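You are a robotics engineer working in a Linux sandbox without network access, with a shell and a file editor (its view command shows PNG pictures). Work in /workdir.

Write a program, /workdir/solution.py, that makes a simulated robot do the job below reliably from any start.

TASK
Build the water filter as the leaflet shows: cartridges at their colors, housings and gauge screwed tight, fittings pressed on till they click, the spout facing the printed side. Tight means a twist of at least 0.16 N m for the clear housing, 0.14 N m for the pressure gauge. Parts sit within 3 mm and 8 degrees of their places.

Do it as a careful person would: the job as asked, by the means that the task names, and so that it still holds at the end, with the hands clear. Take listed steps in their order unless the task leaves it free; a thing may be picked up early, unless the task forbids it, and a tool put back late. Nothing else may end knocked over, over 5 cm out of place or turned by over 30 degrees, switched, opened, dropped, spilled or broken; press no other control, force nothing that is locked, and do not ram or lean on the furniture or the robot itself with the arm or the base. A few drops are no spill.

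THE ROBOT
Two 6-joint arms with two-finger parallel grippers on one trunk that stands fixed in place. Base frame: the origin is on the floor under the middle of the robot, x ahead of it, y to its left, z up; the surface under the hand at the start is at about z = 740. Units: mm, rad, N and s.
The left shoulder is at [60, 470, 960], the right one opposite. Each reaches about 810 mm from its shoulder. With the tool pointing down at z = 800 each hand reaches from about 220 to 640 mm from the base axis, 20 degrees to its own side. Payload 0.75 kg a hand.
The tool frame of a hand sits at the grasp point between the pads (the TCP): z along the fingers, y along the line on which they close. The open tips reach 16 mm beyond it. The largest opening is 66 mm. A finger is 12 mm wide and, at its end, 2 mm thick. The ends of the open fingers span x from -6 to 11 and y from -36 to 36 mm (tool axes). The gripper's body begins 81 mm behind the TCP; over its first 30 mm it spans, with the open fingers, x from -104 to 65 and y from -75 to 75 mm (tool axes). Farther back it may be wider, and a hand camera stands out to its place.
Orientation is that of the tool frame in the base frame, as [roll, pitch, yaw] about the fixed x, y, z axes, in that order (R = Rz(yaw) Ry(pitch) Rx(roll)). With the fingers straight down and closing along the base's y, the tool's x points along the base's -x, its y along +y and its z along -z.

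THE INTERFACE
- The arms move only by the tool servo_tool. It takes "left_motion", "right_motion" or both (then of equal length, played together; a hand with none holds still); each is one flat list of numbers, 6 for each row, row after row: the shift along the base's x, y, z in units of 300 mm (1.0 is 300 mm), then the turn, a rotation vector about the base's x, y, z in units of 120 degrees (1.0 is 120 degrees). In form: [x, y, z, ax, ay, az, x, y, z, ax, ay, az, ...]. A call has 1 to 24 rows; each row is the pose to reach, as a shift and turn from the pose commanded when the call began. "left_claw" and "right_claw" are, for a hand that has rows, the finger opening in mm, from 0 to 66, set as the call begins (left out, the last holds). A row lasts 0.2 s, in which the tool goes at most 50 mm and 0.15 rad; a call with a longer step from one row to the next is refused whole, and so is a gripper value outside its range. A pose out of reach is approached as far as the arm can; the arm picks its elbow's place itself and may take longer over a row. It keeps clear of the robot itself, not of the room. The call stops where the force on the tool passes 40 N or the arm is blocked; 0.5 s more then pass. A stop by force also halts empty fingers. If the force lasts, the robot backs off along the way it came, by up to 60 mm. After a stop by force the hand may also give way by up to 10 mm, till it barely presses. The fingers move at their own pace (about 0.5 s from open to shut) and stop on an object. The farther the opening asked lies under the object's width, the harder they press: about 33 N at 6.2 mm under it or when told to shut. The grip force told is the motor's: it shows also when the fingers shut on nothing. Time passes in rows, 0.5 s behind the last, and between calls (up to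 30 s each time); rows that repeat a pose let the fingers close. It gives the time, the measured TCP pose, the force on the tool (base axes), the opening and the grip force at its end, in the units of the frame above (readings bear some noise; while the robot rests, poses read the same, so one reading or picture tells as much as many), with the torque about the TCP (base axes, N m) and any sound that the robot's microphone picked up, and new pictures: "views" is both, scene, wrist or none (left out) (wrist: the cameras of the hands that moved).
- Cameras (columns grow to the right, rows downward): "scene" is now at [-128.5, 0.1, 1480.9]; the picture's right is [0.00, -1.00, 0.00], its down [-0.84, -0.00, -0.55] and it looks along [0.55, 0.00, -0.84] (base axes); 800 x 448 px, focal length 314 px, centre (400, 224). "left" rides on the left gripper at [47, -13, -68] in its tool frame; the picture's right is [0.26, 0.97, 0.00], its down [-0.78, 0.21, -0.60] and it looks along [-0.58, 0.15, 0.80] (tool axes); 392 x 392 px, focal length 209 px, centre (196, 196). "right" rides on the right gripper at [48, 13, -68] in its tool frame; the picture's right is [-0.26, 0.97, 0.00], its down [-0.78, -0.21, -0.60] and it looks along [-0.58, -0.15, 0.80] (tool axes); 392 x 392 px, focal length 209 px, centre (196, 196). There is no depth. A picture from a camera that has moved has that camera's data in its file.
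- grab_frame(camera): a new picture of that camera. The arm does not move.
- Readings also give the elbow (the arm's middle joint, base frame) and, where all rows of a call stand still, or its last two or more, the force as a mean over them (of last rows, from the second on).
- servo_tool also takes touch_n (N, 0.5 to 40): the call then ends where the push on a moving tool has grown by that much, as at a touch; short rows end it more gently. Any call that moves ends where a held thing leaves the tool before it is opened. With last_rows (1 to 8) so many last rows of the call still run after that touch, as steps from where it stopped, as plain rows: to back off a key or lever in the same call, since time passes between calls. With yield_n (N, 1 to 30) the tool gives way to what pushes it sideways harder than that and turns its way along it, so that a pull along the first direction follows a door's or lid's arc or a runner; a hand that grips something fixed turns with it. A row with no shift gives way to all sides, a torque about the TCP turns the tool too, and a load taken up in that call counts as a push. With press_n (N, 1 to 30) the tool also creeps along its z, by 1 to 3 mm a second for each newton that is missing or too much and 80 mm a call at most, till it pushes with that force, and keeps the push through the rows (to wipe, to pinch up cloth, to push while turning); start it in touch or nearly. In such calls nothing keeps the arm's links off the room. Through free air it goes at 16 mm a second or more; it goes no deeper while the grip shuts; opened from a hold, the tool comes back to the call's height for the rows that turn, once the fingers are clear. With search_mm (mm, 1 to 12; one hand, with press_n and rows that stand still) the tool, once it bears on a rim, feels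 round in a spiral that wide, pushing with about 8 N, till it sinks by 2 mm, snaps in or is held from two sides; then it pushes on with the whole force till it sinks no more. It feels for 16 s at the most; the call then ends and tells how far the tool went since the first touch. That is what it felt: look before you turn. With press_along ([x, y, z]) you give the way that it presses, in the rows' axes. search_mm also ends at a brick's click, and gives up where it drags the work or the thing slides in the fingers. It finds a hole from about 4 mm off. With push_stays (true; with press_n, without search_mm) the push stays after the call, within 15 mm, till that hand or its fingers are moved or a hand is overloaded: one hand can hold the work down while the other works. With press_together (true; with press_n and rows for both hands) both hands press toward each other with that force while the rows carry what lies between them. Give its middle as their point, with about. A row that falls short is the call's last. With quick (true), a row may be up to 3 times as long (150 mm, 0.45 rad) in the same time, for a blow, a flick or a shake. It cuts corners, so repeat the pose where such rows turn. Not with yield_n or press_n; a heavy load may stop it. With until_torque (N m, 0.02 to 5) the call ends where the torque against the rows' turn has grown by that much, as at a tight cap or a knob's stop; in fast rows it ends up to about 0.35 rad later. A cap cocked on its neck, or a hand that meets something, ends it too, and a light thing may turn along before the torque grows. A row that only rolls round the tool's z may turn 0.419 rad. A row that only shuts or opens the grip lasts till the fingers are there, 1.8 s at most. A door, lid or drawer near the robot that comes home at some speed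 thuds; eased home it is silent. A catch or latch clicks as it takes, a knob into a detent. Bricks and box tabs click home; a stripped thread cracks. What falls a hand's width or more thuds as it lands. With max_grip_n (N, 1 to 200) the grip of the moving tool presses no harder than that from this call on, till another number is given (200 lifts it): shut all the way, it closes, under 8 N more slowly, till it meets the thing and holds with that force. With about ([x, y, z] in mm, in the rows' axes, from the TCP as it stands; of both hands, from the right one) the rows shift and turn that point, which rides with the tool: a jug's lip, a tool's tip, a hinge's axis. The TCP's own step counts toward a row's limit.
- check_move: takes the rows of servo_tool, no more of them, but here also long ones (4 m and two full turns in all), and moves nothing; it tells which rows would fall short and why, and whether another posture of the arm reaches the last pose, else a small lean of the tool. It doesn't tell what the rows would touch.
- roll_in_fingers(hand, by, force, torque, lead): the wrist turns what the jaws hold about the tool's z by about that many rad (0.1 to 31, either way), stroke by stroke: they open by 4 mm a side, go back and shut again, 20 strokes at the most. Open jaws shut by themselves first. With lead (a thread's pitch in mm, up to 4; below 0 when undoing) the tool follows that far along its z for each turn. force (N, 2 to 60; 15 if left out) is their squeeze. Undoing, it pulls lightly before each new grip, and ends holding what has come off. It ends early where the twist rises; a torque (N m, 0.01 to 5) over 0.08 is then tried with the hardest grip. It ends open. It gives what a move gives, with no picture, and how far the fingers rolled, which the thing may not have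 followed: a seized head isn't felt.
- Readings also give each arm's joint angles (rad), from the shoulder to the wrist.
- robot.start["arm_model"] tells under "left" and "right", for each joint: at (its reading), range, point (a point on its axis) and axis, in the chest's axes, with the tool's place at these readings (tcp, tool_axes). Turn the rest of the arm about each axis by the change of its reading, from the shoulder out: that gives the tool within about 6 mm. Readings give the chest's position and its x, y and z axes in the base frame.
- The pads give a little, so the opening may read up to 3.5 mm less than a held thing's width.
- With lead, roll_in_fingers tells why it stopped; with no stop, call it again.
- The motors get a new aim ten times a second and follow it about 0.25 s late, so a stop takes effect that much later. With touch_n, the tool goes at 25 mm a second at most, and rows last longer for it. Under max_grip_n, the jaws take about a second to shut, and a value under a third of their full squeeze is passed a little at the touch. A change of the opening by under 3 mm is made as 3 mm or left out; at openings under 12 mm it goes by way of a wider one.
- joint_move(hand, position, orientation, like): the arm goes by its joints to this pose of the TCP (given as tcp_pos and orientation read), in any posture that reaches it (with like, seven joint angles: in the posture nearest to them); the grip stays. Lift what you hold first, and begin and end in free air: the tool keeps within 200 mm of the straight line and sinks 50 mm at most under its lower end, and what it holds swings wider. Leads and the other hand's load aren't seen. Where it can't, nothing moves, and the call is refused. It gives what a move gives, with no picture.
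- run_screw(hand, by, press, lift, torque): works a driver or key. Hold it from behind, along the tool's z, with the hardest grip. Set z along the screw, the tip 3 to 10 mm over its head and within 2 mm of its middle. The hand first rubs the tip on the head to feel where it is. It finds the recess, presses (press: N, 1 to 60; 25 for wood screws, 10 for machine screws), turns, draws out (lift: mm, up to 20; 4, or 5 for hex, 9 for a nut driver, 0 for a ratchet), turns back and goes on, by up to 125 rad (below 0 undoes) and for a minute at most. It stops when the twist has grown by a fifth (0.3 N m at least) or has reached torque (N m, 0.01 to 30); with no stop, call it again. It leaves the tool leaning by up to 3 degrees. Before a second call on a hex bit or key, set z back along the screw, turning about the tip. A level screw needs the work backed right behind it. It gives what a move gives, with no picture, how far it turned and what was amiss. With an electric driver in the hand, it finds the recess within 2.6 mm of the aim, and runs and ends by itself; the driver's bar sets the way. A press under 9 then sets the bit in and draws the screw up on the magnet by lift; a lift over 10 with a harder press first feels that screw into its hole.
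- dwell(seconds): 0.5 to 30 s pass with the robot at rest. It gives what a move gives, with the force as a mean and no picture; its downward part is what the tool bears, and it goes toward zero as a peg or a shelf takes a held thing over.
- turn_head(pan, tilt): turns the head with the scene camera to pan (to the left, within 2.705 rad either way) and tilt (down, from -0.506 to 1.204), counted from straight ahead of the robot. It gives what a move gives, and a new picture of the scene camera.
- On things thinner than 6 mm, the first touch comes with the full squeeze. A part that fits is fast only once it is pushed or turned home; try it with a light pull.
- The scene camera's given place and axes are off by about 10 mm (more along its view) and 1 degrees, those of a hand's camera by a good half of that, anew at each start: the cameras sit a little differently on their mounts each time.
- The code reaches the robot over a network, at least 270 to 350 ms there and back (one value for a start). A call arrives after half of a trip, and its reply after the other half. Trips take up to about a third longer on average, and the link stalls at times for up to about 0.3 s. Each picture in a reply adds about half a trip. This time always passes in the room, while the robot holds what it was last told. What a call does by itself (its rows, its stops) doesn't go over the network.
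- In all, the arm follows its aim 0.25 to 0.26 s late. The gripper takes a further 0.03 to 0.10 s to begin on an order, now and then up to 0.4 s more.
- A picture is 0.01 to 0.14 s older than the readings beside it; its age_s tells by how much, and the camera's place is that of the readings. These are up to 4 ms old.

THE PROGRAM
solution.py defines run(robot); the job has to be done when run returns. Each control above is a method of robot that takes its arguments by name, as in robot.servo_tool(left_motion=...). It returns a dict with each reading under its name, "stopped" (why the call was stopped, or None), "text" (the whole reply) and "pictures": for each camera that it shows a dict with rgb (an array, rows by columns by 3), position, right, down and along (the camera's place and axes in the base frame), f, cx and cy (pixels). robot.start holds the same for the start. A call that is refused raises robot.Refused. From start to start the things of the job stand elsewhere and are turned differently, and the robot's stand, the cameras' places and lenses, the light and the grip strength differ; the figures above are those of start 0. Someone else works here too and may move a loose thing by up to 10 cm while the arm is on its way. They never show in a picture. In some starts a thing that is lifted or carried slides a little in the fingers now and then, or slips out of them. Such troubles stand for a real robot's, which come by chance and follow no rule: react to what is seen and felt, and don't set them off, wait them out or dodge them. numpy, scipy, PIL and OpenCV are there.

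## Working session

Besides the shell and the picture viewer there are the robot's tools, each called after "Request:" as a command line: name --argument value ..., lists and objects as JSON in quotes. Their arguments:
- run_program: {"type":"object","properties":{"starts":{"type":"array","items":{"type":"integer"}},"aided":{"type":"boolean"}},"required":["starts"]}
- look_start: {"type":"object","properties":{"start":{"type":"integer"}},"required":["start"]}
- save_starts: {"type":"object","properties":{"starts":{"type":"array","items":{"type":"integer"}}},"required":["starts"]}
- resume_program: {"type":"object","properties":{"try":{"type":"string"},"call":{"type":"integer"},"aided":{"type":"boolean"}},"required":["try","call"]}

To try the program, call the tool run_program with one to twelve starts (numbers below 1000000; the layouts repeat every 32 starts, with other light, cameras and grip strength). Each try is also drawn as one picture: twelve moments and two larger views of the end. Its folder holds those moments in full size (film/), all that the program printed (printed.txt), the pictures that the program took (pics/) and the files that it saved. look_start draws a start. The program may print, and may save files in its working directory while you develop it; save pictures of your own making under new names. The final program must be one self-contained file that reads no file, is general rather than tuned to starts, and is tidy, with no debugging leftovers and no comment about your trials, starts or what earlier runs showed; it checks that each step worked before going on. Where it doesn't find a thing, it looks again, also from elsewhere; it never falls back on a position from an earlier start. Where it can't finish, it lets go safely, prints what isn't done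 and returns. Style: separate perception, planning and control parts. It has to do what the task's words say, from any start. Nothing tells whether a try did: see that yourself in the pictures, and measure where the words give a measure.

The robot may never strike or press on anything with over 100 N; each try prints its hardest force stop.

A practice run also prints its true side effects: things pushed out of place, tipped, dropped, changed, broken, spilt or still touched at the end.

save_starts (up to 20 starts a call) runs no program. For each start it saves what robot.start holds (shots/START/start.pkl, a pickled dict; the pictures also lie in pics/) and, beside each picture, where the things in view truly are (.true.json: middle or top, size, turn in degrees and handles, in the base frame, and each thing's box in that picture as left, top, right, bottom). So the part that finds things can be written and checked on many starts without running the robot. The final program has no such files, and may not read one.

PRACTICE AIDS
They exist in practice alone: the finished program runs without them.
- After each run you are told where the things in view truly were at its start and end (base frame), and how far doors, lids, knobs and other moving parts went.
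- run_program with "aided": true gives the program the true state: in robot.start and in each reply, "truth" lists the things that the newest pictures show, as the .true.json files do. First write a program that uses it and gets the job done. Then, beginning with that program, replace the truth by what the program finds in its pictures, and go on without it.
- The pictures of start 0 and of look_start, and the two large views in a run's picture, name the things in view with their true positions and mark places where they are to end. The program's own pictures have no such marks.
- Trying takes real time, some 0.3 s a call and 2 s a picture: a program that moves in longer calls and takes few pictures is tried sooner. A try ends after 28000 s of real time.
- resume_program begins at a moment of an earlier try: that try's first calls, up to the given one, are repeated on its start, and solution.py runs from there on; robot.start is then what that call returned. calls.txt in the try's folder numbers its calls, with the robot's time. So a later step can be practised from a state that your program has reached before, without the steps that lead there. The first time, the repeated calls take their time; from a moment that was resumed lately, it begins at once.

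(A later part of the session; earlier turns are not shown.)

```bash
cd /workdir && cat src/50_job.py
```

```text
# ============================================================================================= job

PARKED = {hand: solve_arm(rot_z(side * 50 * DEG) @ pose(280, 0, 130) @ rot_y(np.pi)) for hand, side in zip(HANDS, (1, -1))}
SCREW_TORQUE = 0.36
# How deep a part has to be on before it is let go (mm), and how hard it is pushed to get there (N).
ENGAGEMENT = {SEAL: (5, 4), CAP: (2, 4), GAUGE: (4.5, 8), HOUSING: (98, 6), **{kind: (10, 6) for kind in CARTRIDGES}}
SCREW_GRIPS = {GAUGE: (PLATE_TOP + 37, 52.0), HOUSING: (PLATE_TOP + 125, MAX_OPENING)}


@dataclass
class Load:
    """A part in a hand, with its pose in the tool frame."""
    arm: Arm
    thing: Thing
    grasp: Grasp
    held: np.ndarray

    @property
    def pose(self):
        return self.arm.tool @ self.held

    @property
    def mouth(self):
        return self.held[:3, 3]

    def tool_for(self, part_pose):
        return part_pose @ inverse(self.held)

    def is_held(self):
        return -0.25 * self.grasp.width - 2 < self.arm.width - self.grasp.width < 4 and self.arm.width > 2.5


class Job:
    """Surveys the table, brings the base within reach and works through the leaflet, checking each step."""

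    def __init__(self, robot):
        self.link = Link(robot)
        self.world = World(robot.start)
        self.planner = Planner(self.world)
        self.arms = {hand: Arm(self.link, hand, self.world.calibration) for hand in HANDS}
        self.places = leaflet_steps()

    def run(self):
        if self.persist(self.survey, 3):
            self.persist(self.position_base, 5)
            for place in self.places:
                self.link.clicked = False
                if not self.persist(lambda: self.advance(place), 10) and place.part is None:
                    break
        self.recover()
        left = [str(place) for place in self.places if not place.done]
        print('Not done, or not surely: ' + ', '.join(left) if left else 'The filter is built.')

    def persist(self, step, mishaps):
        """Repeats a step until it tells that its aim is reached; False if that fails too often."""
        self.planner.restlessness = 0.0
        for _ in range(mishaps + 14):
            try:
                if step():
                    return True
            except TROUBLES as mishap:
                print('Mishap:', mishap)
                self.planner.restlessness += 0.5
                self.recover()
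                mishaps -= 1
                if not mishaps:
                    break
        return False

    def recover(self):
        """Lets go, draws both hands back and parks them."""
        for arm in self.arms.values():
            try:
                if not self.is_parked(arm):
                    arm.relax()
                    arm.open(min(arm.width + 12, MAX_OPENING))
                    arm.line(backed(arm.tool, 30))
            except TROUBLES as mishap:
                print('Could not draw back:', mishap)
            try:
                self.park(arm)
            except TROUBLES as mishap:
                print('Could not park:', mishap)

    # ---- getting about and looking

    def travel(self, arm, goal, opening=None, load=None):
        """Moves over everything to a posture, empty (setting the opening) or with a load."""
        if load is None:
            way = self.planner.route(arm.hand, arm.q, goal, self.planner.relief(), max(opening or 0, arm.width))
        else:
            way = self.planner.route(arm.hand, arm.q, goal, self.planner.relief(load.thing), arm.width,
                                     carry(load.held, load.thing.kind.skin))
        if way is None:
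            raise Mishap('there is no free way')
        arm.follow(way, claw=opening)

    @staticmethod
    def is_parked(arm):
        return np.abs(arm.q - PARKED[arm.hand]).max() < 0.1

    def park(self, arm):
        if not self.is_parked(arm):
            self.travel(arm, PARKED[arm.hand])
            arm.resync()

    def use(self, hand):
        """The arm of this hand, once the other is out of its way."""
        self.park(self.arms[HANDS[hand == HANDS[0]]])
        return self.arms[hand]

    def look(self, arm):
        return self.world.view(arm.photograph(), arm.hand)

    def look_from(self, hand, q):
        self.travel(self.use(hand), q, MAX_OPENING)
        return self.look(self.arms[hand])

    def views_of(self, point, distance, slant=0.0, count=1):
        """Pictures of a point from different sides; each is taken when it is asked for."""
        return (self.look_from(*outlook) for outlook in self.planner.outlooks(point, distance, slant, count))

    def look_at_base(self, arm):
        view = self.look(arm)
        if not self.world.find_base(view):
            raise Mishap('the base is not where it was')
        return view

    def overview(self):
        for arm in self.arms.values():
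            self.park(arm)
        view = self.world.view(self.link.overview(), 'scene')
        self.world.find_base(view)
        self.world.review(view)
        return view

    def survey(self):
        """Finds furniture, base and parts, and calibrates both arms by looking at the base."""
        world = self.world
        for arm in self.arms.values():
            self.park(arm)
        overview = self.link.overview()
        world.find_furniture(world.view(overview, 'scene'))
        if not world.find_base(world.view(overview, 'scene')):
            raise Mishap('the base is not in sight')
        world.review(world.view(overview, 'scene'))
        readings = {hand: [] for hand in HANDS}
        for hand in HANDS:
            for q in self.planner.calibration_postures(hand, self.planner.relief(), 6):
                self.travel(self.use(hand), q, MAX_OPENING)
                readings[hand].append(self.arms[hand].photograph())
        if min(world.calibrate(overview, readings).values()) < 4:
            raise Mishap('too few good views of the base')
        for thing in world.loose():
            thing.pose = None
        world.find_furniture(world.view(overview, 'scene'))
        world.review(world.view(overview, 'scene'))
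        for hand in HANDS:
            for reading in readings[hand]:
                world.inspect(world.view(reading, hand))
        return True

    def take_stock(self):
        """Checks where all loose parts are. While one is missing, the hands' cameras search the table, then the base."""
        world, overview = self.world, self.overview()
        self.confirm(overview)
        for side, (x, y) in product((1, -1), ((620, 380), (620, 110), (330, 110), (330, 380))):
            for view in self.views_of(np.array([x, side * y, TABLE_Z]), 320) if world.missing() else []:
                world.inspect(view)
                world.discover(view, (x, side * y), 260)
                self.confirm()
        for x in (-100, 0, 100):
            if world.missing() and world.tumbled:
                point = carry(world.base.pose, (x, 0, BOSS_TOP))
                views = list(filter(world.find_base, self.views_of(point, 250, 25 * DEG, 2)))
                for thing in world.missing() if len(views) > 1 else []:
                    world.identify(views, thing, point)
        if world.missing():
            world.refuted.clear()
            world.tumbled = True

    def confirm(self, overview=None):
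        """Looks closely at each part that has only been guessed; for a wrong guess the overview may offer another."""
        world = self.world
        for _ in range(3 + len(world.doubtful())):
            for thing in world.doubtful()[:1]:
                if not self.examine(thing):
                    world.disprove(thing)
                    if overview:
                        world.discover(overview, *WORK_AREA)
        for thing in world.doubtful():
            thing.pose = None

    def examine(self, thing):
        """Looks down on a part, from two sides if it may lie askew; tells whether it is there."""
        world, point = self.world, carry(thing.pose, thing.kind.middle)
        views = list(self.views_of(point, 260, 15 * DEG * world.tumbled, 1 + world.tumbled))
        if len(views) > 1:
            return world.identify(views, thing, point)
        if not views or not world.refine(views[0], thing, UNCONFIRMED):
            return False
        world.inspect(views[0])
        return True

    # ---- picking and putting

    def plan(self, things, place, clearing):
        """The part that is easiest to move, and its move."""
        postures = {hand: arm.q for hand, arm in self.arms.items()}
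        moves = [(thing, self.planner.transfer(thing, place, postures, clearing)) for thing in things]
        return min([item for item in moves if item[1] is not None], key=lambda item: item[1].cost, default=(None, None))

    def scout(self, thing, move):
        """Looks at a part from near where the hand is to take it; failing that, from above."""
        world = self.world
        lookout = self.planner.lookout(move.hand, thing.pose @ move.turn @ move.grasp.tool, thing)
        if lookout is not None:
            view = self.look_from(move.hand, lookout)
            if world.refine(view, thing, thing.doubt) or world.refine(view, thing, 60):
                return world.inspect(view)
        if not self.examine(thing):
            thing.pose = None
            raise Mishap(f'the {thing.kind.name} is not where it was')

    def close_on(self, arm, T, grasp):
        """Goes in from hovering and grips."""
        arm.settle(raised(backed(T, HOVER), 4), PAD, 1.0, 4)
        arm.line(raised(T, 4), 6)
        if arm.glide(T, PAD) > 2.5:
            raise Mishap('the fingers met something')
        arm.settle(T, PAD, 0.9, 3)
        arm.grip(grasp.force)

    def pick(self, thing, move):
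        arm, grasp, before = self.use(move.hand), move.grasp, thing.pose
        self.travel(arm, arm.posture(raised(backed(before @ move.turn @ grasp.tool, HOVER), 4)), grasp.opening)
        if not self.world.refine(self.look(arm), thing, 5) or (np.abs(between(before, thing.pose)) > np.repeat((12, 0.25), 3)).any():
            thing.doubt = UNCONFIRMED
            raise Mishap(f'the {thing.kind.name} is not where it was')
        T = thing.pose @ move.turn @ grasp.tool
        self.close_on(arm, T, grasp)
        off = between(arm.tool @ pose(*PAD), T @ pose(*PAD)) * (1, 0, 1, 0, 1, not thing.kind.round)
        load = Load(arm, thing, grasp, pose(*PAD) @ twist(off) @ pose(*-PAD) @ inverse(grasp.tool))
        if not load.is_held():
            thing.doubt = UNCONFIRMED
            raise Mishap(f'the fingers missed the {thing.kind.name}')
        return load

    def check_load(self, load, view):
        """Makes sure that the part is still held, and measures how it sits in the fingers if the view shows that."""
        if not load.is_held():
            raise Mishap(f'the {load.thing.kind.name} slipped away')
        load.thing.pose = load.pose
        fit = self.world.measure_held(view, load.thing, load.arm.tool @ pose(*PAD))
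        if fit is not None:
            load.thing.pose, load.held = fit.pose, inverse(load.arm.tool) @ fit.pose

    def put_down(self, load, target, rest):
        arm, thing = load.arm, load.thing
        self.travel(arm, arm.posture(raised(load.tool_for(target), 20)), load=load)
        self.check_load(load, self.look(arm))
        T = load.tool_for(target)
        arm.line(raised(T, 6), 5)
        arm.settle(raised(T, 6), PAD, 1.2, 4)
        arm.glide(raised(T, -2), PAD, 2.5, 3)
        spot = load.pose @ inverse(thing.kind.rests[rest])
        thing.pose, thing.rest, thing.doubt = on_table(*spot[:2, 3], heading(spot)) @ thing.kind.rests[rest], rest, 5.0
        self.let_go(arm, load.grasp.opening)

    @staticmethod
    def let_go(arm, opening):
        arm.relax()
        arm.open(opening)
        arm.line(backed(arm.tool, HOVER), 8)

    def shift(self, things, place, clearing=None, depth=2):
        """Moves one of the parts one step toward its place, or else something that keeps the hands from them."""
        thing, move = self.plan(things, place, clearing)
        if move is not None:
            self.scout(thing, move)
            thing, move = self.plan([thing], place, clearing)
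        if move is None:
            for thing in things if depth else []:
                obstacle, base = self.planner.obstacle(thing), clearing.base if clearing else self.world.base.pose
                if obstacle is not None:
                    area = [(drum(170, 0, 1, 'mask'), thing.spot)] + (clearing.pieces if clearing else built(base, self.places))
                    return self.shift([obstacle], self.place_of(obstacle), Clearing(area, base), depth - 1)
            for thing in things:
                thing.doubt = UNCONFIRMED
            raise Mishap(f'no hand can take the {place.kind.name}')
        load = self.pick(thing, move)
        try:
            if move.rest is None:
                self.insert(load, place, inverse(self.world.base.pose @ place.mount(place.release)) @ move.target)
            else:
                self.put_down(load, move.target, move.rest)
        except TROUBLES:
            if thing.mount is None:
                self.get_rid_of(load)
            raise

    def get_rid_of(self, load):
        """After a mishap, puts down what the hand still holds; a part that is not put down has to be looked for."""
        arm, thing = load.arm, load.thing
        for _ in range(3):
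            refuge = load.is_held() and self.planner.refuge(arm.hand, arm.q, thing, load.held, load.grasp.opening)
            try:
                if refuge:
                    return self.put_down(load, *refuge)
            except TROUBLES as mishap:
                print('Mishap:', mishap)
                self.planner.restlessness += 0.5
        thing.pose, self.world.tumbled = None, True

    # ---- the base

    def position_base(self):
        """Drags the base to where the hands can work on it and makes room around it; tells whether all stands well."""
        self.take_stock()
        drags = ((way, blockers, self.planner.base_grasp(way, blockers)) for way, blockers in self.planner.base_drags(self.places))
        way, blockers, hold = next((drag for drag in drags if drag[2] is not None), ([self.world.base.pose], [], None))
        blockers += self.planner.hemmed_in(way[-1], self.places)
        if blockers:
            area = [(BASE.solids[0], T) for T in way] + built(way[-1], self.places)
            self.shift(blockers[:1], self.place_of(blockers[0]), Clearing(area, way[-1]))
        elif hold is not None:
            self.drag(way, *hold)
        return hold is None and not blockers

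    def place_of(self, thing):
        return next(place for place in self.places if place.kind is thing.kind and place.part is None)

    def drag(self, way, hand, grasp):
        world, arm = self.world, self.use(hand)
        self.travel(arm, arm.posture(raised(backed(world.base.pose @ grasp.tool, HOVER), 4)), MAX_OPENING)
        self.look_at_base(arm)
        if length(between(way[0], world.base.pose)[:2]) > 10:
            raise Mishap('the base is not where it was')
        self.close_on(arm, world.base.pose @ grasp.tool, grasp)
        held = inverse(arm.tool) @ world.base.pose
        if abs(arm.width - grasp.width) > 5:
            raise Mishap('the fingers missed the base')
        try:
            arm.haul([blend(A, B, share) @ inverse(held) for A, B in zip(way, way[1:]) for share in (0.5, 1)])
        finally:
            world.move_base(8, 5, arm.tool @ held)
        self.let_go(arm, MAX_OPENING)

    # ---- building

    def advance(self, place):
        """Does the next thing that the place needs; tells whether it is done."""
        place.fixed |= place.fixing == 'press' and self.link.clicked
        if place.part is None:
            self.fetch(place)
        elif not place.seen:
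            self.verify(place)
        elif place.kind is SPOUT and not (place.pressed and abs(place.turn_left) < 3 * DEG):
            self.true_up(place)
        elif place.fixing == 'press':
            self.press_with_fingertips(place)
        else:
            self.screw(place)
        return place.done

    def fetch(self, place):
        """Moves a part toward its place; one that is caught askew comes first."""
        self.take_stock()
        things = self.world.loose(place.kind)
        if not things:
            raise Mishap(f'no {place.kind.name} is in sight')
        self.shift([thing for thing in things if thing.rest is None] or things, place)

    def opening_of(self, place, view=None):
        """The pose of a part that just meets its place; a cartridge that it goes over is measured first."""
        T = self.world.base.pose @ place.mount(place.entry)
        if place.kind in (CAP, HOUSING):
            under = next(other for other in self.places if other.xy == place.xy and other.kind in CARTRIDGES)
            T[:2, 3] = self.world.centre_of(view if place.kind is CAP else None, under)[:2]
        return T

    def insert(self, load, place, turn):
        """Brings the part onto its port or post, presses a fitting on, and lets go."""
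        arm = load.arm
        self.travel(arm, arm.posture(raised(load.tool_for(self.opening_of(place) @ turn), 15)), load=load)
        for offset in ((0, 0), (0, 0), (0, 0), (1.3, 0), (0, 1.3), (-1.3, 0), (0, -1.3)):
            T = pose(*offset) @ load.tool_for(self.opening_of(place, self.look_with(load)) @ turn)
            if length(arm.error(T, load.mouth)[:2]) > 12:
                self.travel(arm, arm.posture(raised(T, 15)), load=load)
            elif self.engage(load, place, turn, T):
                break
        else:
            raise Mishap(f'the {place} does not go on')
        place.part, load.thing.mount = load.thing, place.seat
        self.world.move_base(0, 0)
        if place.fixing == 'press' and place.kind is not SPOUT:
            self.press(arm, load.mouth, 30, 32)
        self.let_go(arm, load.grasp.opening)

    def true_up(self, place):
        """Grips the spout, which stands loose on its port, and turns it; if it faced nearly right, presses it on."""
        world, thing, left = self.world, place.part, place.turn_left
        grasps = [grasp for grasp in grasps_of(SPOUT) if grasp.final]
        mounts = place.seat @ rot_z(np.array([0, np.clip(left, -30 * DEG, 30 * DEG)]) - left)
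        ways = world.base.pose @ mounts @ np.array([[grasp.tool] for grasp in grasps])
        found = self.planner.best_way(ways, grasps[0].opening, self.planner.relief(thing))
        if found is None:
            raise Mishap(f'no hand reaches the {place}')
        arm, grasp = self.use(found[0]), grasps[found[1]]
        self.travel(arm, arm.posture(raised(backed(ways[found[1], 0], HOVER), 4)), grasp.opening)
        self.look_at_base(arm)
        place.seen, held = False, inverse(grasp.tool)
        self.close_on(arm, world.base.pose @ mounts[0] @ grasp.tool, grasp)
        T = arm.tool @ held @ inverse(mounts[0]) @ mounts[1] @ grasp.tool
        if abs(left) > 6 * DEG:
            arm.follow([arm.posture(blend(arm.tool @ held, T @ held, share) @ grasp.tool) for share in np.linspace(0.2, 1, 5)])
        arm.settle(T, held[:3, 3], 0.4, 5)
        if abs(left) <= 6 * DEG:
            place.pressed = True
            self.press(arm, held[:3, 3], 30, 32)
        self.let_go(arm, grasp.opening)

    def engage(self, load, place, turn, T):
        """Lowers the part, which meets its place with the tool at T. If it does not go on, lifts it and gives False."""
        arm, (depth, push) = load.arm, ENGAGEMENT.get(place.kind, (6, 9))
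        arm.line(raised(T, 12), 5)
        arm.settle(raised(T, 12), load.mouth, 1.5, 3)
        if arm.enter(T, load.mouth, 4, push) < 2:
            if place.release < place.entry - 4:
                T = load.tool_for(self.world.base.pose @ place.mount(place.release) @ turn)
                arm.glide(T, load.mouth, 5 if place.kind is HOUSING else 3, push)
            if self.link.clicked:
                return True
            self.look_with(load)
            if load.pose[2, 3] < TABLE_Z + place.entry - depth:
                return True
        arm.line(raised(arm.tool, max(0, place.entry + TABLE_Z + 15 - load.pose[2, 3])), 6)
        return False

    def look_with(self, load):
        """Measures the base, and the part in the hand."""
        load.thing.pose = load.pose
        view = self.look_at_base(load.arm)
        self.check_load(load, view)
        return view

    def verify(self, place):
        """Makes sure by sight that the part sits on its place. If it is seen askew or elsewhere, it is loose again."""
        world, thing, views = self.world, place.part, []
        at_hand = [self.look(arm) for arm in self.arms.values() if not self.is_parked(arm) and place.kind is not SPOUT]
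        point = carry(world.base.pose @ place.seat, thing.kind.middle)
        for view in filter(world.find_base, chain(at_hand, self.views_of(point, 200, 35 * DEG, 2))):
            place.seen = world.sits(view, place)
            if place.seen:
                return
            views.append(view)
        if len(views) > 1 and not place.fixed:
            thing.pose, thing.mount, world.tumbled = None, None, True
            if not world.caught(views[-2:], place):
                self.take_stock()
            if thing.pose is not None:
                place.part = None
        if place.part is not None:
            world.seat(place)
        raise Mishap(f'the {place} does not sit well')

    def press(self, arm, point, most, most_read=np.inf):
        """Pushes down ever harder until it clicks, or the hand slides. A leaning hand pushes a little along itself."""
        q, start = arm.q, arm.tool
        for force in np.arange(6, most + 1, 3):
            if self.link.clicked or length(arm.error(start, point)[:3]) > 8 or length(arm.read('ft_force')) > most_read:
                break
            try:
                arm.send([arm.strain(q, force * np.r_[0.4 * start[:2, 2], -1], point)] * 2)
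            except Overload:
                break

    def press_with_fingertips(self, place):
        thing, (tools, opening) = place.part, pushes_of(place.kind)
        found = self.planner.best_way(thing.pose @ tools[:, None], opening, self.planner.relief(thing), lean_weight=3.0)
        if found is None:
            raise Mishap(f'no hand reaches the {place}')
        arm, tool = self.use(found[0]), tools[found[1]]
        self.travel(arm, arm.posture(raised(backed(thing.pose @ tool, HOVER), 8)), opening)
        self.look_at_base(arm)
        T = thing.pose @ tool
        arm.settle(raised(backed(T, HOVER), 8), FINGERTIP, 1.0, 4)
        arm.line(raised(T, 8), 6)
        place.seen = False
        arm.enter(T, FINGERTIP, 6, 4)
        arm.grip(200)
        self.press(arm, FINGERTIP, 39)
        arm.relax()
        arm.open(opening)
        arm.line(raised(arm.tool, 4))
        arm.line(backed(arm.tool, HOVER), 8)
        if not self.link.clicked:
            raise Mishap(f'the {place} does not click')

    def screw(self, place):
        """Turns the part on, stroke by stroke, until it is tight."""
        world, thing = self.world, place.part
        height, opening = SCREW_GRIPS[thing.kind]
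        found = self.planner.screwing(carry(world.base.pose, (*place.xy, height)), opening, self.planner.relief(thing))
        if found is None:
            raise Mishap(f'no hand can turn the {place}')
        arm, first, last = self.use(found[0]), *found[1:]

        def stance(z, roll):
            return np.r_[arm.posture(pose(*carry(world.base.pose, (*place.xy, z))) @ rot_y(np.pi))[:5], roll]

        def bear_down(force):
            arm.send([arm.strain(stance(arm.tool[2, 3] - TABLE_Z, arm.q[5]), (0, 0, -force), TCP)])

        self.travel(arm, stance(height + HOVER, first), opening)
        self.look_at_base(arm)
        T = world.calibration.tool(arm.hand, stance(height, first))
        arm.settle(raised(T, HOVER), TCP, 1.0, 4)
        place.seen = False
        arm.line(T, 6)
        for _ in range(int(5.5 * 2 * np.pi / (last - first)) + 2):
            arm.settle(T, TCP)
            arm.grip(20)
            if abs(arm.width - 2 * thing.kind.radius) > 5:
                raise Mishap(f'the fingers missed the {place}')
            while arm.q[5] < last - 0.1:
                bear_down(3)
                if not arm.roll(min(60 * DEG, last - arm.q[5]), 0.15, until_torque=0.15):
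                    bear_down(8)
                    place.fixed = self.tighten(arm)
                    if place.fixed:
                        arm.open(opening)
                        arm.line(raised(T @ rot_z(arm.q[5] - first), HOVER), 8)
                        return
            arm.relax()
            arm.open(opening)
            arm.roll(first - arm.command[5], 0.39)
        raise Mishap(f'the {place} does not get tight')

    @staticmethod
    def tighten(arm):
        """Raises the twist well over what counts as tight; False if the part just turns on."""
        start = arm.q[5]
        arm.grip(200)
        while arm.twisting() < SCREW_TORQUE and arm.q[5] < min(start + 20 * DEG, JOINT_HIGH[5] - 4 * DEG):
            arm.roll((SCREW_TORQUE - arm.twisting()) / STIFFNESS[5] + 0.4 * DEG, 0.02)
        return arm.twisting() > 0.75 * SCREW_TORQUE


def run(robot):
    Job(robot).run()
```

```bash
cd /workdir && cat dbg.txt build.py && cat src/12_parts.py
```

```text
# ---------------- DEBUG TAIL
import pickle as _pk, time as _tm, traceback as _tb, os as _os, builtins as _bi
np.set_printoptions(precision=1, suppress=True, linewidth=200)
_OUT = None
def wrapped(angle): return (angle + np.pi) % (2 * np.pi) - np.pi
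def say(*a): _bi.print(*a, file=_OUT, flush=True)
_NAMES = {'blue cap': 'blue centering cap', 'spout': 'chrome spout'}
_S = dict(job=None, n=0, truth=[], pic=0, t0=0)
def _truth(kind, p):
    T = [t for t in _S['truth'] if t['name'] == _NAMES.get(kind.name, kind.name)]
    return min(T, key=lambda t: length(np.array(t['centre']) - p)) if T else None
def _terr(kind, T):
    c = carry(T, (0, 0, kind.height / 2)); t = _truth(kind, c)
    if t is None or length(np.array(t['centre']) - c) > 60: return 'notruth'
    b = _truth(BASE, c)
    yaw = ' Tyaw %.0f' % ((t['yaw'] - b['yaw'] + 180) % 360 - 180) if b and not kind.round else ''
    return 'est-true %s tilt %s/%.0f' % (c - t['centre'] - _S.get('off', 0), t.get('tilt'), np.arccos(np.clip(T[2, 2], -1, 1)) / DEG) + yaw
def _wrap(cls, name, after=None, before=None):
    f = getattr(cls, name)
    def g(*a, **k):
        if before: before(*a, **k)
        r = f(*a, **k)
        if after: after(r, *a, **k)
        return r
    setattr(cls, name, staticmethod(g) if isinstance(cls.__dict__[name], staticmethod) else g)
def _state():
    w = _S['job'].world; c = w.calibration
    return dict(cal=(c.state.copy(), c.covariance.copy(), c.mounts), table=w.table.pose, leaflet=w.leaflet.pose, base=w.base.pose,
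                parts=[(t.pose, t.rest, t.doubt, None if t.mount is None else t.mount.copy()) for t in w.parts], wood=dict(w.wood), tumbled=w.tumbled)
def _call(r, link, control, **k):
    _S['n'] += 1
    if r.get('truth'): _S['truth'] = r['truth']
    if r.get('heard'): say('      heard', r['heard'])
    if r.get('stopped'): say('      STOP', r['stopped'][:90])
    if 'out of reach' in r['text']: say('      REACH', [l for l in r['text'].split('\n') if 'out of reach' in l])
    if r.get('pictures') and _S['job']:
        _S['pic'] += 1; _pk.dump((r, _state()), open('p%03d.pkl' % _S['pic'], 'wb'))
_wrap(Link, 'call', _call)
def _sent(r, a, *x, **k):
    with open('c.txt', 'a') as f: _bi.print(_S['n'], a.hand[0], *(a.command / DEG).round(3), *(a.q / DEG).round(3), *a.read('ft_force'), *a.read('wrist_torque'), a.width, file=f)
_wrap(Arm, 'send', _sent)
def _at(): return '[%d p%d %.0fs]' % (_S['n'], _S['pic'], _tm.time() - _S['t0'])
def _fs(f): return 'FAIL' if f is None else 'share %.2f n%d' % (f.share, f.points)
_wrap(World, 'refine', lambda r, w, v, t, rad: say('    refine p%d' % _S['pic'], t.kind.name, 'r%.0f' % rad, 'ok' if r else 'FAIL', _fs(max(_S['fits'], key=lambda f: f.share)), t.spot[:2, 3], 'rest', t.rest, _terr(t.kind, t.pose)), lambda *a: _S.update(fits=[]))
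_wrap(World, 'measure', lambda r, w, v, t, *c: say('    measure p%d' % _S['pic'], t.kind.name, 'ok' if r else 'FAIL', _fs(max(_S['fits'], key=lambda f: f.points * (1 - .45 / max(f.share, .01)))), '%s %s' % (between(_S['mp'], t.pose) / np.repeat((1, DEG), 3), _terr(t.kind, t.pose))), lambda w, v, t, *c: _S.update(mp=t.pose, fits=[]))
_wrap(World, 'sits', lambda r, w, v, p: say('    sits', r, _at()))
_wrap(World, 'askew', lambda r, w, v, t, *a: say('    askew p%d' % _S['pic'], t.kind.name, _fs(r), '' if r.pose is None else '%s %s' % (carry(r.pose, t.kind.middle), _terr(t.kind, r.pose))))
_wrap(World, 'identify', lambda r, w, v, t, *a: say('    identify', t.kind.name, r, t.rest, _at()))
_wrap(Job, 'take_stock', lambda r, j: j.world.missing() and say('  STOCK missing', [t.kind.name for t in j.world.missing()], _at()))
_wrap(World, 'measure_held', lambda r, w, v, t, c: say('    held p%d' % _S['pic'], t.kind.name, _fs(r), '' if r is None else '%s %s' % (between(t.pose, r.pose) / np.repeat((1, DEG), 3), _terr(t.kind, r.pose))))
def _ob(w, *a, **k): _S['b'] = w.calibration.base
def _oa(r, w, v, *a, **k):
    t = _truth(BASE, w.base.pose[:3, 3]); b = w.base.pose
    if r and t and length(v.camera[:3, 3] - b[:3, 3]) < 500: _S['off'] = np.r_[b[:2, 3] - t['centre'][:2], 0]
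    if not _S.get('quiet'): say('    base p%d' % _S['pic'], _fs(_S.get('fit')) if r else 'FAIL ' + _fs(_S.get('fit')), 'moved', between(_S['b'], b)[[0, 1, 5]] / (1, 1, DEG), '' if t is None else 'est-true %s %.1f' % (b[:2, 3] - t['centre'][:2], wrapped(heading(b) - t['yaw'] * DEG) / DEG))
_wrap(World, 'observe_base', _oa, _ob)
_fo = fit_outline
def fit_outline(*a, **k): _S['fit'] = _fo(*a, **k); _S['fits'] = _S.get('fits', [])[-40:] + [_S['fit']]; return _S['fit']
_wrap(World, 'calibrate', lambda r, *a: (_S.update(quiet=0), say('  calibrated', r, _at())), lambda *a: _S.update(quiet=1))
def _db(w, *a): _S['miss'] = w.missing()
_wrap(World, 'discover', lambda r, w, *a: _S['miss'] and say('    discover p%d' % _S['pic'], [(t.kind.name, None if t.pose is None else t.spot[:2, 3].round().tolist()) for t in _S['miss']] if len(_S['miss']) < 9 else [t.kind.name for t in w.missing()]), _db)
def _mv(j, t, m):
    T = t.pose @ m.turn @ m.grasp.tool
    say('  pick', t.kind.name, m.hand, 'cost %.1f' % m.cost, 'grasp', grasps_of(t.kind).index(m.grasp), 'w', m.grasp.width, 'lean %.0f>%.0f' % (lean(T) / DEG, lean(m.target @ m.grasp.tool) / DEG), 'to', m.target[:2, 3], 'rest', m.rest, _at())
_wrap(Job, 'pick', None, _mv)
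_wrap(Job, 'close_on', lambda r, j, a, T, g: say('    gripped w %.1f err' % a.width, a.error(T, PAD) / np.repeat((1, DEG), 3), 'q', (a.q / DEG).round(), _at()))
def _snap(j, p):
    say('STEP', p, 'part' if p.part else '', 'seen' * int(p.seen), 'fixed' * int(p.fixed), _at())
    _pk.dump((_state(), [(None if q.part is None else j.world.parts.index(q.part), q.fixed, q.seen) for q in j.places], {h: (a.command, a.bias, a.drag) for h, a in j.arms.items()}), open('s%d.pkl' % _S['n'], 'wb'))
_wrap(Job, 'advance', None, _snap)
_wrap(Job, 'drag', lambda r, j, way, h, g: say('    dragged', between(way[-1], j.world.base.pose) / np.repeat((1, DEG), 3), _at()), lambda j, way, h, g: say('  drag', h, way[0][:2, 3], way[-1][:2, 3], 'turn %.0f' % (wrapped(heading(way[-1]) - heading(way[0])) / DEG), 'lean %.0f' % (lean(g.tool) / DEG), _at()))
_wrap(Arm, 'enter', lambda r, a, T, p, *d: say('    enter left %.1f' % r, a.error(T, p) / np.repeat((1, DEG), 3), 'F %.1f' % a.bearing(), 'q', (a.q / DEG).round(), _at()))
_wrap(Arm, 'glide', lambda r, a, T, p, *x: say('    glide left %.1f' % r, a.error(T, p) / np.repeat((1, DEG), 3), 'F %.1f' % a.bearing(), _at()))
_wrap(Job, 'press', lambda r, j, a, *x: say('    press', j.link.clicked, 'dz %.1f F %.1f' % (a.tool[2, 3] - _S['z'], a.bearing()), 'ft', a.read('ft_force'), _at()), lambda j, a, *x: _S.update(z=a.tool[2, 3]))
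_wrap(Job, 'tighten', lambda r, a: say('    tighten', r, 'tw %.2f' % a.twisting(), 'M', a.read('wrist_torque')[2], 'turn %.1f' % ((a.q[5] - _S['z']) / DEG), 'total %.2f' % (_S.pop('roll', 0) / 2 / np.pi), _at()), lambda a: _S.update(z=a.q[5]))
_wrap(Arm, 'roll', lambda r, a, ang, *x, **k: k and _S.update(roll=_S.get('roll', 0) + a.q[5] - _S['q6']), lambda a, *x, **k: _S.update(q6=a.q[5]))
def print(*a):
    say('!!', *a, _at()); _bi.print(*a)
    if isinstance(a[-1], Exception) and not isinstance(a[-1], Mishap): say(_tb.format_exc()); _bi.print('EXCEPTION')
def run(robot):
    global _OUT
    _OUT = open('t.txt', 'w'); _S['t0'] = _tm.time()
    try:
        job = _S['job'] = MAKE(robot)
        SETUP(job)
        job.run()
    except Exception:
        say(_tb.format_exc()); _bi.print('CRASH')
def SETUP(job): pass

def MAKE(robot): return Job(robot)
def _resumed(robot, file):
    d = _pk.load(open('/workdir/runs/' + file, 'rb'))
    st = d[1] if '/p' in file else d[0]
    W = World.__new__(World); c = W.calibration = Calibration.__new__(Calibration); c.state, c.covariance, c.mounts = st['cal']
    W.table = Thing(TABLE, st['table']); W.leaflet = Thing(LEAFLET, st['leaflet']); W.base = Thing(BASE, st['base']); W.refuted = []; W.wood = st['wood']; W.tumbled = st.get('tumbled', False)
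    W.parts = [Thing(k, *p) for k, p in zip(PARTS, st['parts'])]
    init = World.__init__; World.__init__ = lambda self, start: self.__dict__.update(W.__dict__)
    job = Job(robot); World.__init__ = init
    if '/s' in file:
        for p, (i, *f) in zip(job.places, d[1]): p.part, p.fixed, p.seen = None if i is None else job.world.parts[i], bool(f[0] and p.fixing), f[-1]
        for h, a in job.arms.items(): a.bias, a.drag = d[2][h][1:]
        job.survey = lambda: True
    return job
import glob,sys
src=''.join(open(f).read() for f in sorted(glob.glob('/workdir/src/*.py')))
open('/workdir/wf.py','w').write(src)
if 'final' in sys.argv: open('/workdir/solution.py','w').write(src)
if 'dbg' in sys.argv: open('/workdir/solution.py','w').write(src+open('/workdir/dbg.txt').read()+''.join(open(f).read() for f in sys.argv[2:]))


def ring_solids(outer, inner, bottom, top, material, pieces=12):
    arcs = (np.arange(pieces)[:, None] + np.linspace(0, 1, 4)) * 2 * np.pi / pieces
    return [Solid(np.array([(r * np.cos(a), r * np.sin(a), z) for z in (bottom, top)
                            for r, angles in ((outer, arc), (inner, arc[[0, -1]])) for a in angles]), material)
            for arc in arcs]


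HUB_TOP = 28.0


def spout_solids(hub, hub_ends, tube, material):
    arch = [(24.2 * (1 - np.cos(a)), 104.7 + 24.2 * np.sin(a)) for a in np.linspace(0, np.pi, 9)]
    line = [(0, hub_ends[1])] + arch + [(48.4, 94.5)]
    return [drum(hub, *hub_ends, material, 1)] + [rod(tube, a, b, material) for a, b in zip(line, line[1:])]


def lying(height, middle, pitch=0.0, roll=0.0):
    """A part on its side, its axis along x; the point at `middle` on its axis is `height` over the origin."""
    return pose(z=height) @ rot_y(np.pi / 2 + pitch) @ rot_z(np.pi / 2 + roll) @ pose(z=-middle)


def upturned(height):
    return pose(z=height) @ rot_x(np.pi)


@dataclass(eq=False)
class Kind:
    """A sort of thing. Its frame has z up and its origin under its axis, as it sits in the filter.

    `rests` are its poses on the table, upright first; beyond the `usual` number it is in them only after a tumble.
    `hollow` tells ends apart that have one outline: two radii, and how much darker the first is at least at the open end.
    """
    name: str
    solids: list
    rests: list = field(default_factory=lambda: [np.eye(4)])
    usual: int = 1
    round: bool = True
    least_share: float = 0.55
    gleam: list = None
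    hollow: tuple = None
    reversible: bool = False

    def look(self, rest):
        """The solids that show in a picture: of a mirror lying on the table only what reflects the room."""
        return self.gleam if self.gleam and rest else self.solids

    def least_score(self, rest):
        """How well the colours match at the least where the thing really is; a standing mirror looks like the table."""
        return 0.1 if self.gleam and not rest else 0.27

    @cached_property
    def vertices(self):
        return np.vstack([solid.vertices for solid in self.solids])

    @cached_property
    def skin(self):
        return surface_points(self.solids, 10)

    @cached_property
    def height(self):
        return self.vertices[:, 2].max()

    @cached_property
    def radius(self):
        return length(self.vertices[:, :2]).max()

    @cached_property
    def middle(self):
        return np.array([0, 0, self.height / 2])

    def flipped(self, T):
        """The pose T turned end over end."""
        return T @ upturned(self.height)

    def alike(self, T, count=24):
        """All poses that put this sort of thing into the same space as T does."""
        return T[..., None, :, :] @ rot_z(np.linspace(0, 2 * np.pi, count if self.round else 1, endpoint=False))

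    @cached_property
    def turns(self):
        """All turns that make no difference to it."""
        return np.concatenate([self.alike(T) for T in [np.eye(4)] + [self.flipped(np.eye(4))] * self.reversible])

    def yaws(self, rest):
        """The turns on the table that look different."""
        if self.round and abs(rest[2, 2]) > 0.99:
            return np.zeros(1)
        extent = length(carry(rest, self.vertices)[:, :2]).max()
        return np.linspace(0, 2 * np.pi, 4 * int(2 + extent / 9), endpoint=False)


def cartridge(colour):
    return Kind(colour + ' cartridge', [drum(19.8, 0, 90, colour, 1), drum(7, 90, 90.05, 'mask', sharp=False)],
                [np.eye(4), lying(19.8, 45)], reversible=True)


BASE = Kind('filter base', base_solids(), round=False)
SEAL = Kind('rubber seal', ring_solids(14.6, 7, 0, 8, 'black'), [np.eye(4), lying(14.9, 4)], reversible=True)
CAP = Kind('blue cap', [drum(23.5, 0, 9, 'blue', 1), drum(11, 9, 17, 'blue')], [np.eye(4), lying(23.5, 4.5), upturned(17)],
           hollow=(18.5, 12.3, 0.12))
CARTRIDGES = [cartridge(colour) for colour in ('white', 'black', 'orange')]
RED_CAP = Kind('red port cap', [drum(10, 0, 19, 'red', 1.5)], [np.eye(4), lying(10, 9.5), upturned(19)], hollow=(2.5, 7, 0.22))
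KNOB = Kind('green flow knob', [drum(15.8, 0, 22, 'green', 1.5)], [np.eye(4), lying(15.8, 11), upturned(22)],
            hollow=(2.5, 8, 0.22))
GAUGE = Kind('pressure gauge', [drum(9.7, 0, 18.5, 'brass'), drum(20, 18.5, 32.4, 'black', 1), drum(18, 32.4, 32.5, 'white'),
                                drum(4.8, -0.05, 0, 'black')],
             [np.eye(4), lying(20, 20), lying(17, 18.5, -32 * DEG), upturned(32.5)])
ELBOW = Kind('inlet elbow', [drum(10.6, 0, 29.7, 'grey', 1), rod(7, (0, 20.7), (23.8, 20.7), 'grey', 1.1),
                             rod(5.5, (23.8, 20.7), (27.7, 20.7), 'blue')],
             [np.eye(4), lying(10.6, 15, roll=-9 * DEG), lying(10.6, 15, roll=189 * DEG), upturned(29.7)], usual=3, round=False)
HOUSING = Kind('clear housing', ring_solids(28.8, 26.4, 0, 17.8, 'white')
               + [drum(28, 17.8, 108, 'clear'), drum(28.8, 108, 130.8, 'white', 1.5)],
               [np.eye(4), lying(28.8, 65.4), upturned(130.8)], usual=2)
SPOUT = Kind('spout', spout_solids(17, (0, HUB_TOP), 4.15, 'mirror'),
             [np.eye(4), lying(13.1, 62, 6.3 * DEG, -3 * DEG), lying(13.1, 62, 6.3 * DEG, 183 * DEG)],
             usual=3, round=False, least_share=0.4, gleam=spout_solids(16, (2, 25), 3.5, 'gleam'))
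LEAFLET = Kind('leaflet', [box((0, 3), (-210, 210), zs, material, material != 'mask').moved(rot_y(28 * DEG))
                           for zs, material in (((0, 110), 'white'), ((110, 302), 'mask'))]
               + [box((8, 195), (-210, 210), (0, 3), 'mask', False)], round=False)
TABLE = Kind('table', [box((-360, 360), (-650, 650), (-1, 0), 'wood')], round=False)
PLATFORM = box((-300, 183), (-700, 700), (765, 833), 'mask', False)
PARTS = [CARTRIDGES[2], CARTRIDGES[0], *[HOUSING] * 3, CARTRIDGES[1], *[CAP] * 3, GAUGE, KNOB, RED_CAP, SPOUT, ELBOW,
         *[SEAL] * 3]


@dataclass(eq=False)
class Thing:
    """One real thing and where it is believed to be.

    `rest` tells how it rests on the table (None if it is caught askew); `mount` is its pose on the base once it sits there.
    """
    kind: Kind
    pose: np.ndarray = None
    rest: int = 0
    doubt: float = 0.0
    mount: np.ndarray = None

    @property
    def spot(self):
        """Its place on the table: the frame that its rest pose is given in."""
        return on_table(*self.pose[:2, 3]) if self.rest is None else self.pose @ inverse(self.kind.rests[self.rest])

    @property
    def pieces(self):
        return [(solid, self.pose) for solid in self.kind.solids]


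@dataclass(eq=False)
class Place:
    """Where a part belongs on the base, and how it is fixed there.

    The heights are those of its lower end: where it meets the base, where it is let go, where it lodges by itself.
    """
    kind: Kind
    xy: tuple
    entry: float
    release: float
    lodge: float
    fixing: str = ''
    yaw: float = 0.0
    part: Thing = None
    fixed: bool = False
    seen: bool = False
    pressed: bool = False

    @property
    def done(self):
        return self.seen and (self.fixed or not self.fixing)

    @property
    def seat(self):
        return self.mount(PLATE_TOP if self.fixed else self.lodge)

    @property
    def turn_left(self):
        """By how much the part still has to be turned to face the right way."""
        return between(self.part.mount, self.seat)[5]

    def mount(self, z):
        return pose(*self.xy, z) @ rot_z(self.yaw)

    def __str__(self):
        return self.kind.name + (f' of stage {POSTS.index(self.xy) + 1}' if self.xy in POSTS else '')


def leaflet_steps():
    """The places in the order of the leaflet."""
    return ([Place(ELBOW, PORTS[0], PORT_TOP, 27, 27, 'press', np.pi),
             Place(RED_CAP, PORTS[2], PORT_TOP, 27, 27, 'press'),
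             Place(KNOB, PORTS[3], PORT_TOP, 27, 27, 'press'),
             Place(GAUGE, PORTS[1], PORT_TOP, 32, 31, 'screw')]
            + [Place(SEAL, post, POST_TOP - 2, 56, BOSS_TOP) for post in POSTS]
            + [Place(kind, post, POST_TOP, 51, 49) for post, kind in zip(POSTS, CARTRIDGES)]
            + [Place(CAP, post, 139, 135, 133.5) for post in POSTS]
            + [Place(HOUSING, post, 143, 37, 35.5, 'screw') for post in POSTS]
            + [Place(SPOUT, PORTS[4], PORT_TOP, 29, 27, 'press', -np.pi / 2)])
```

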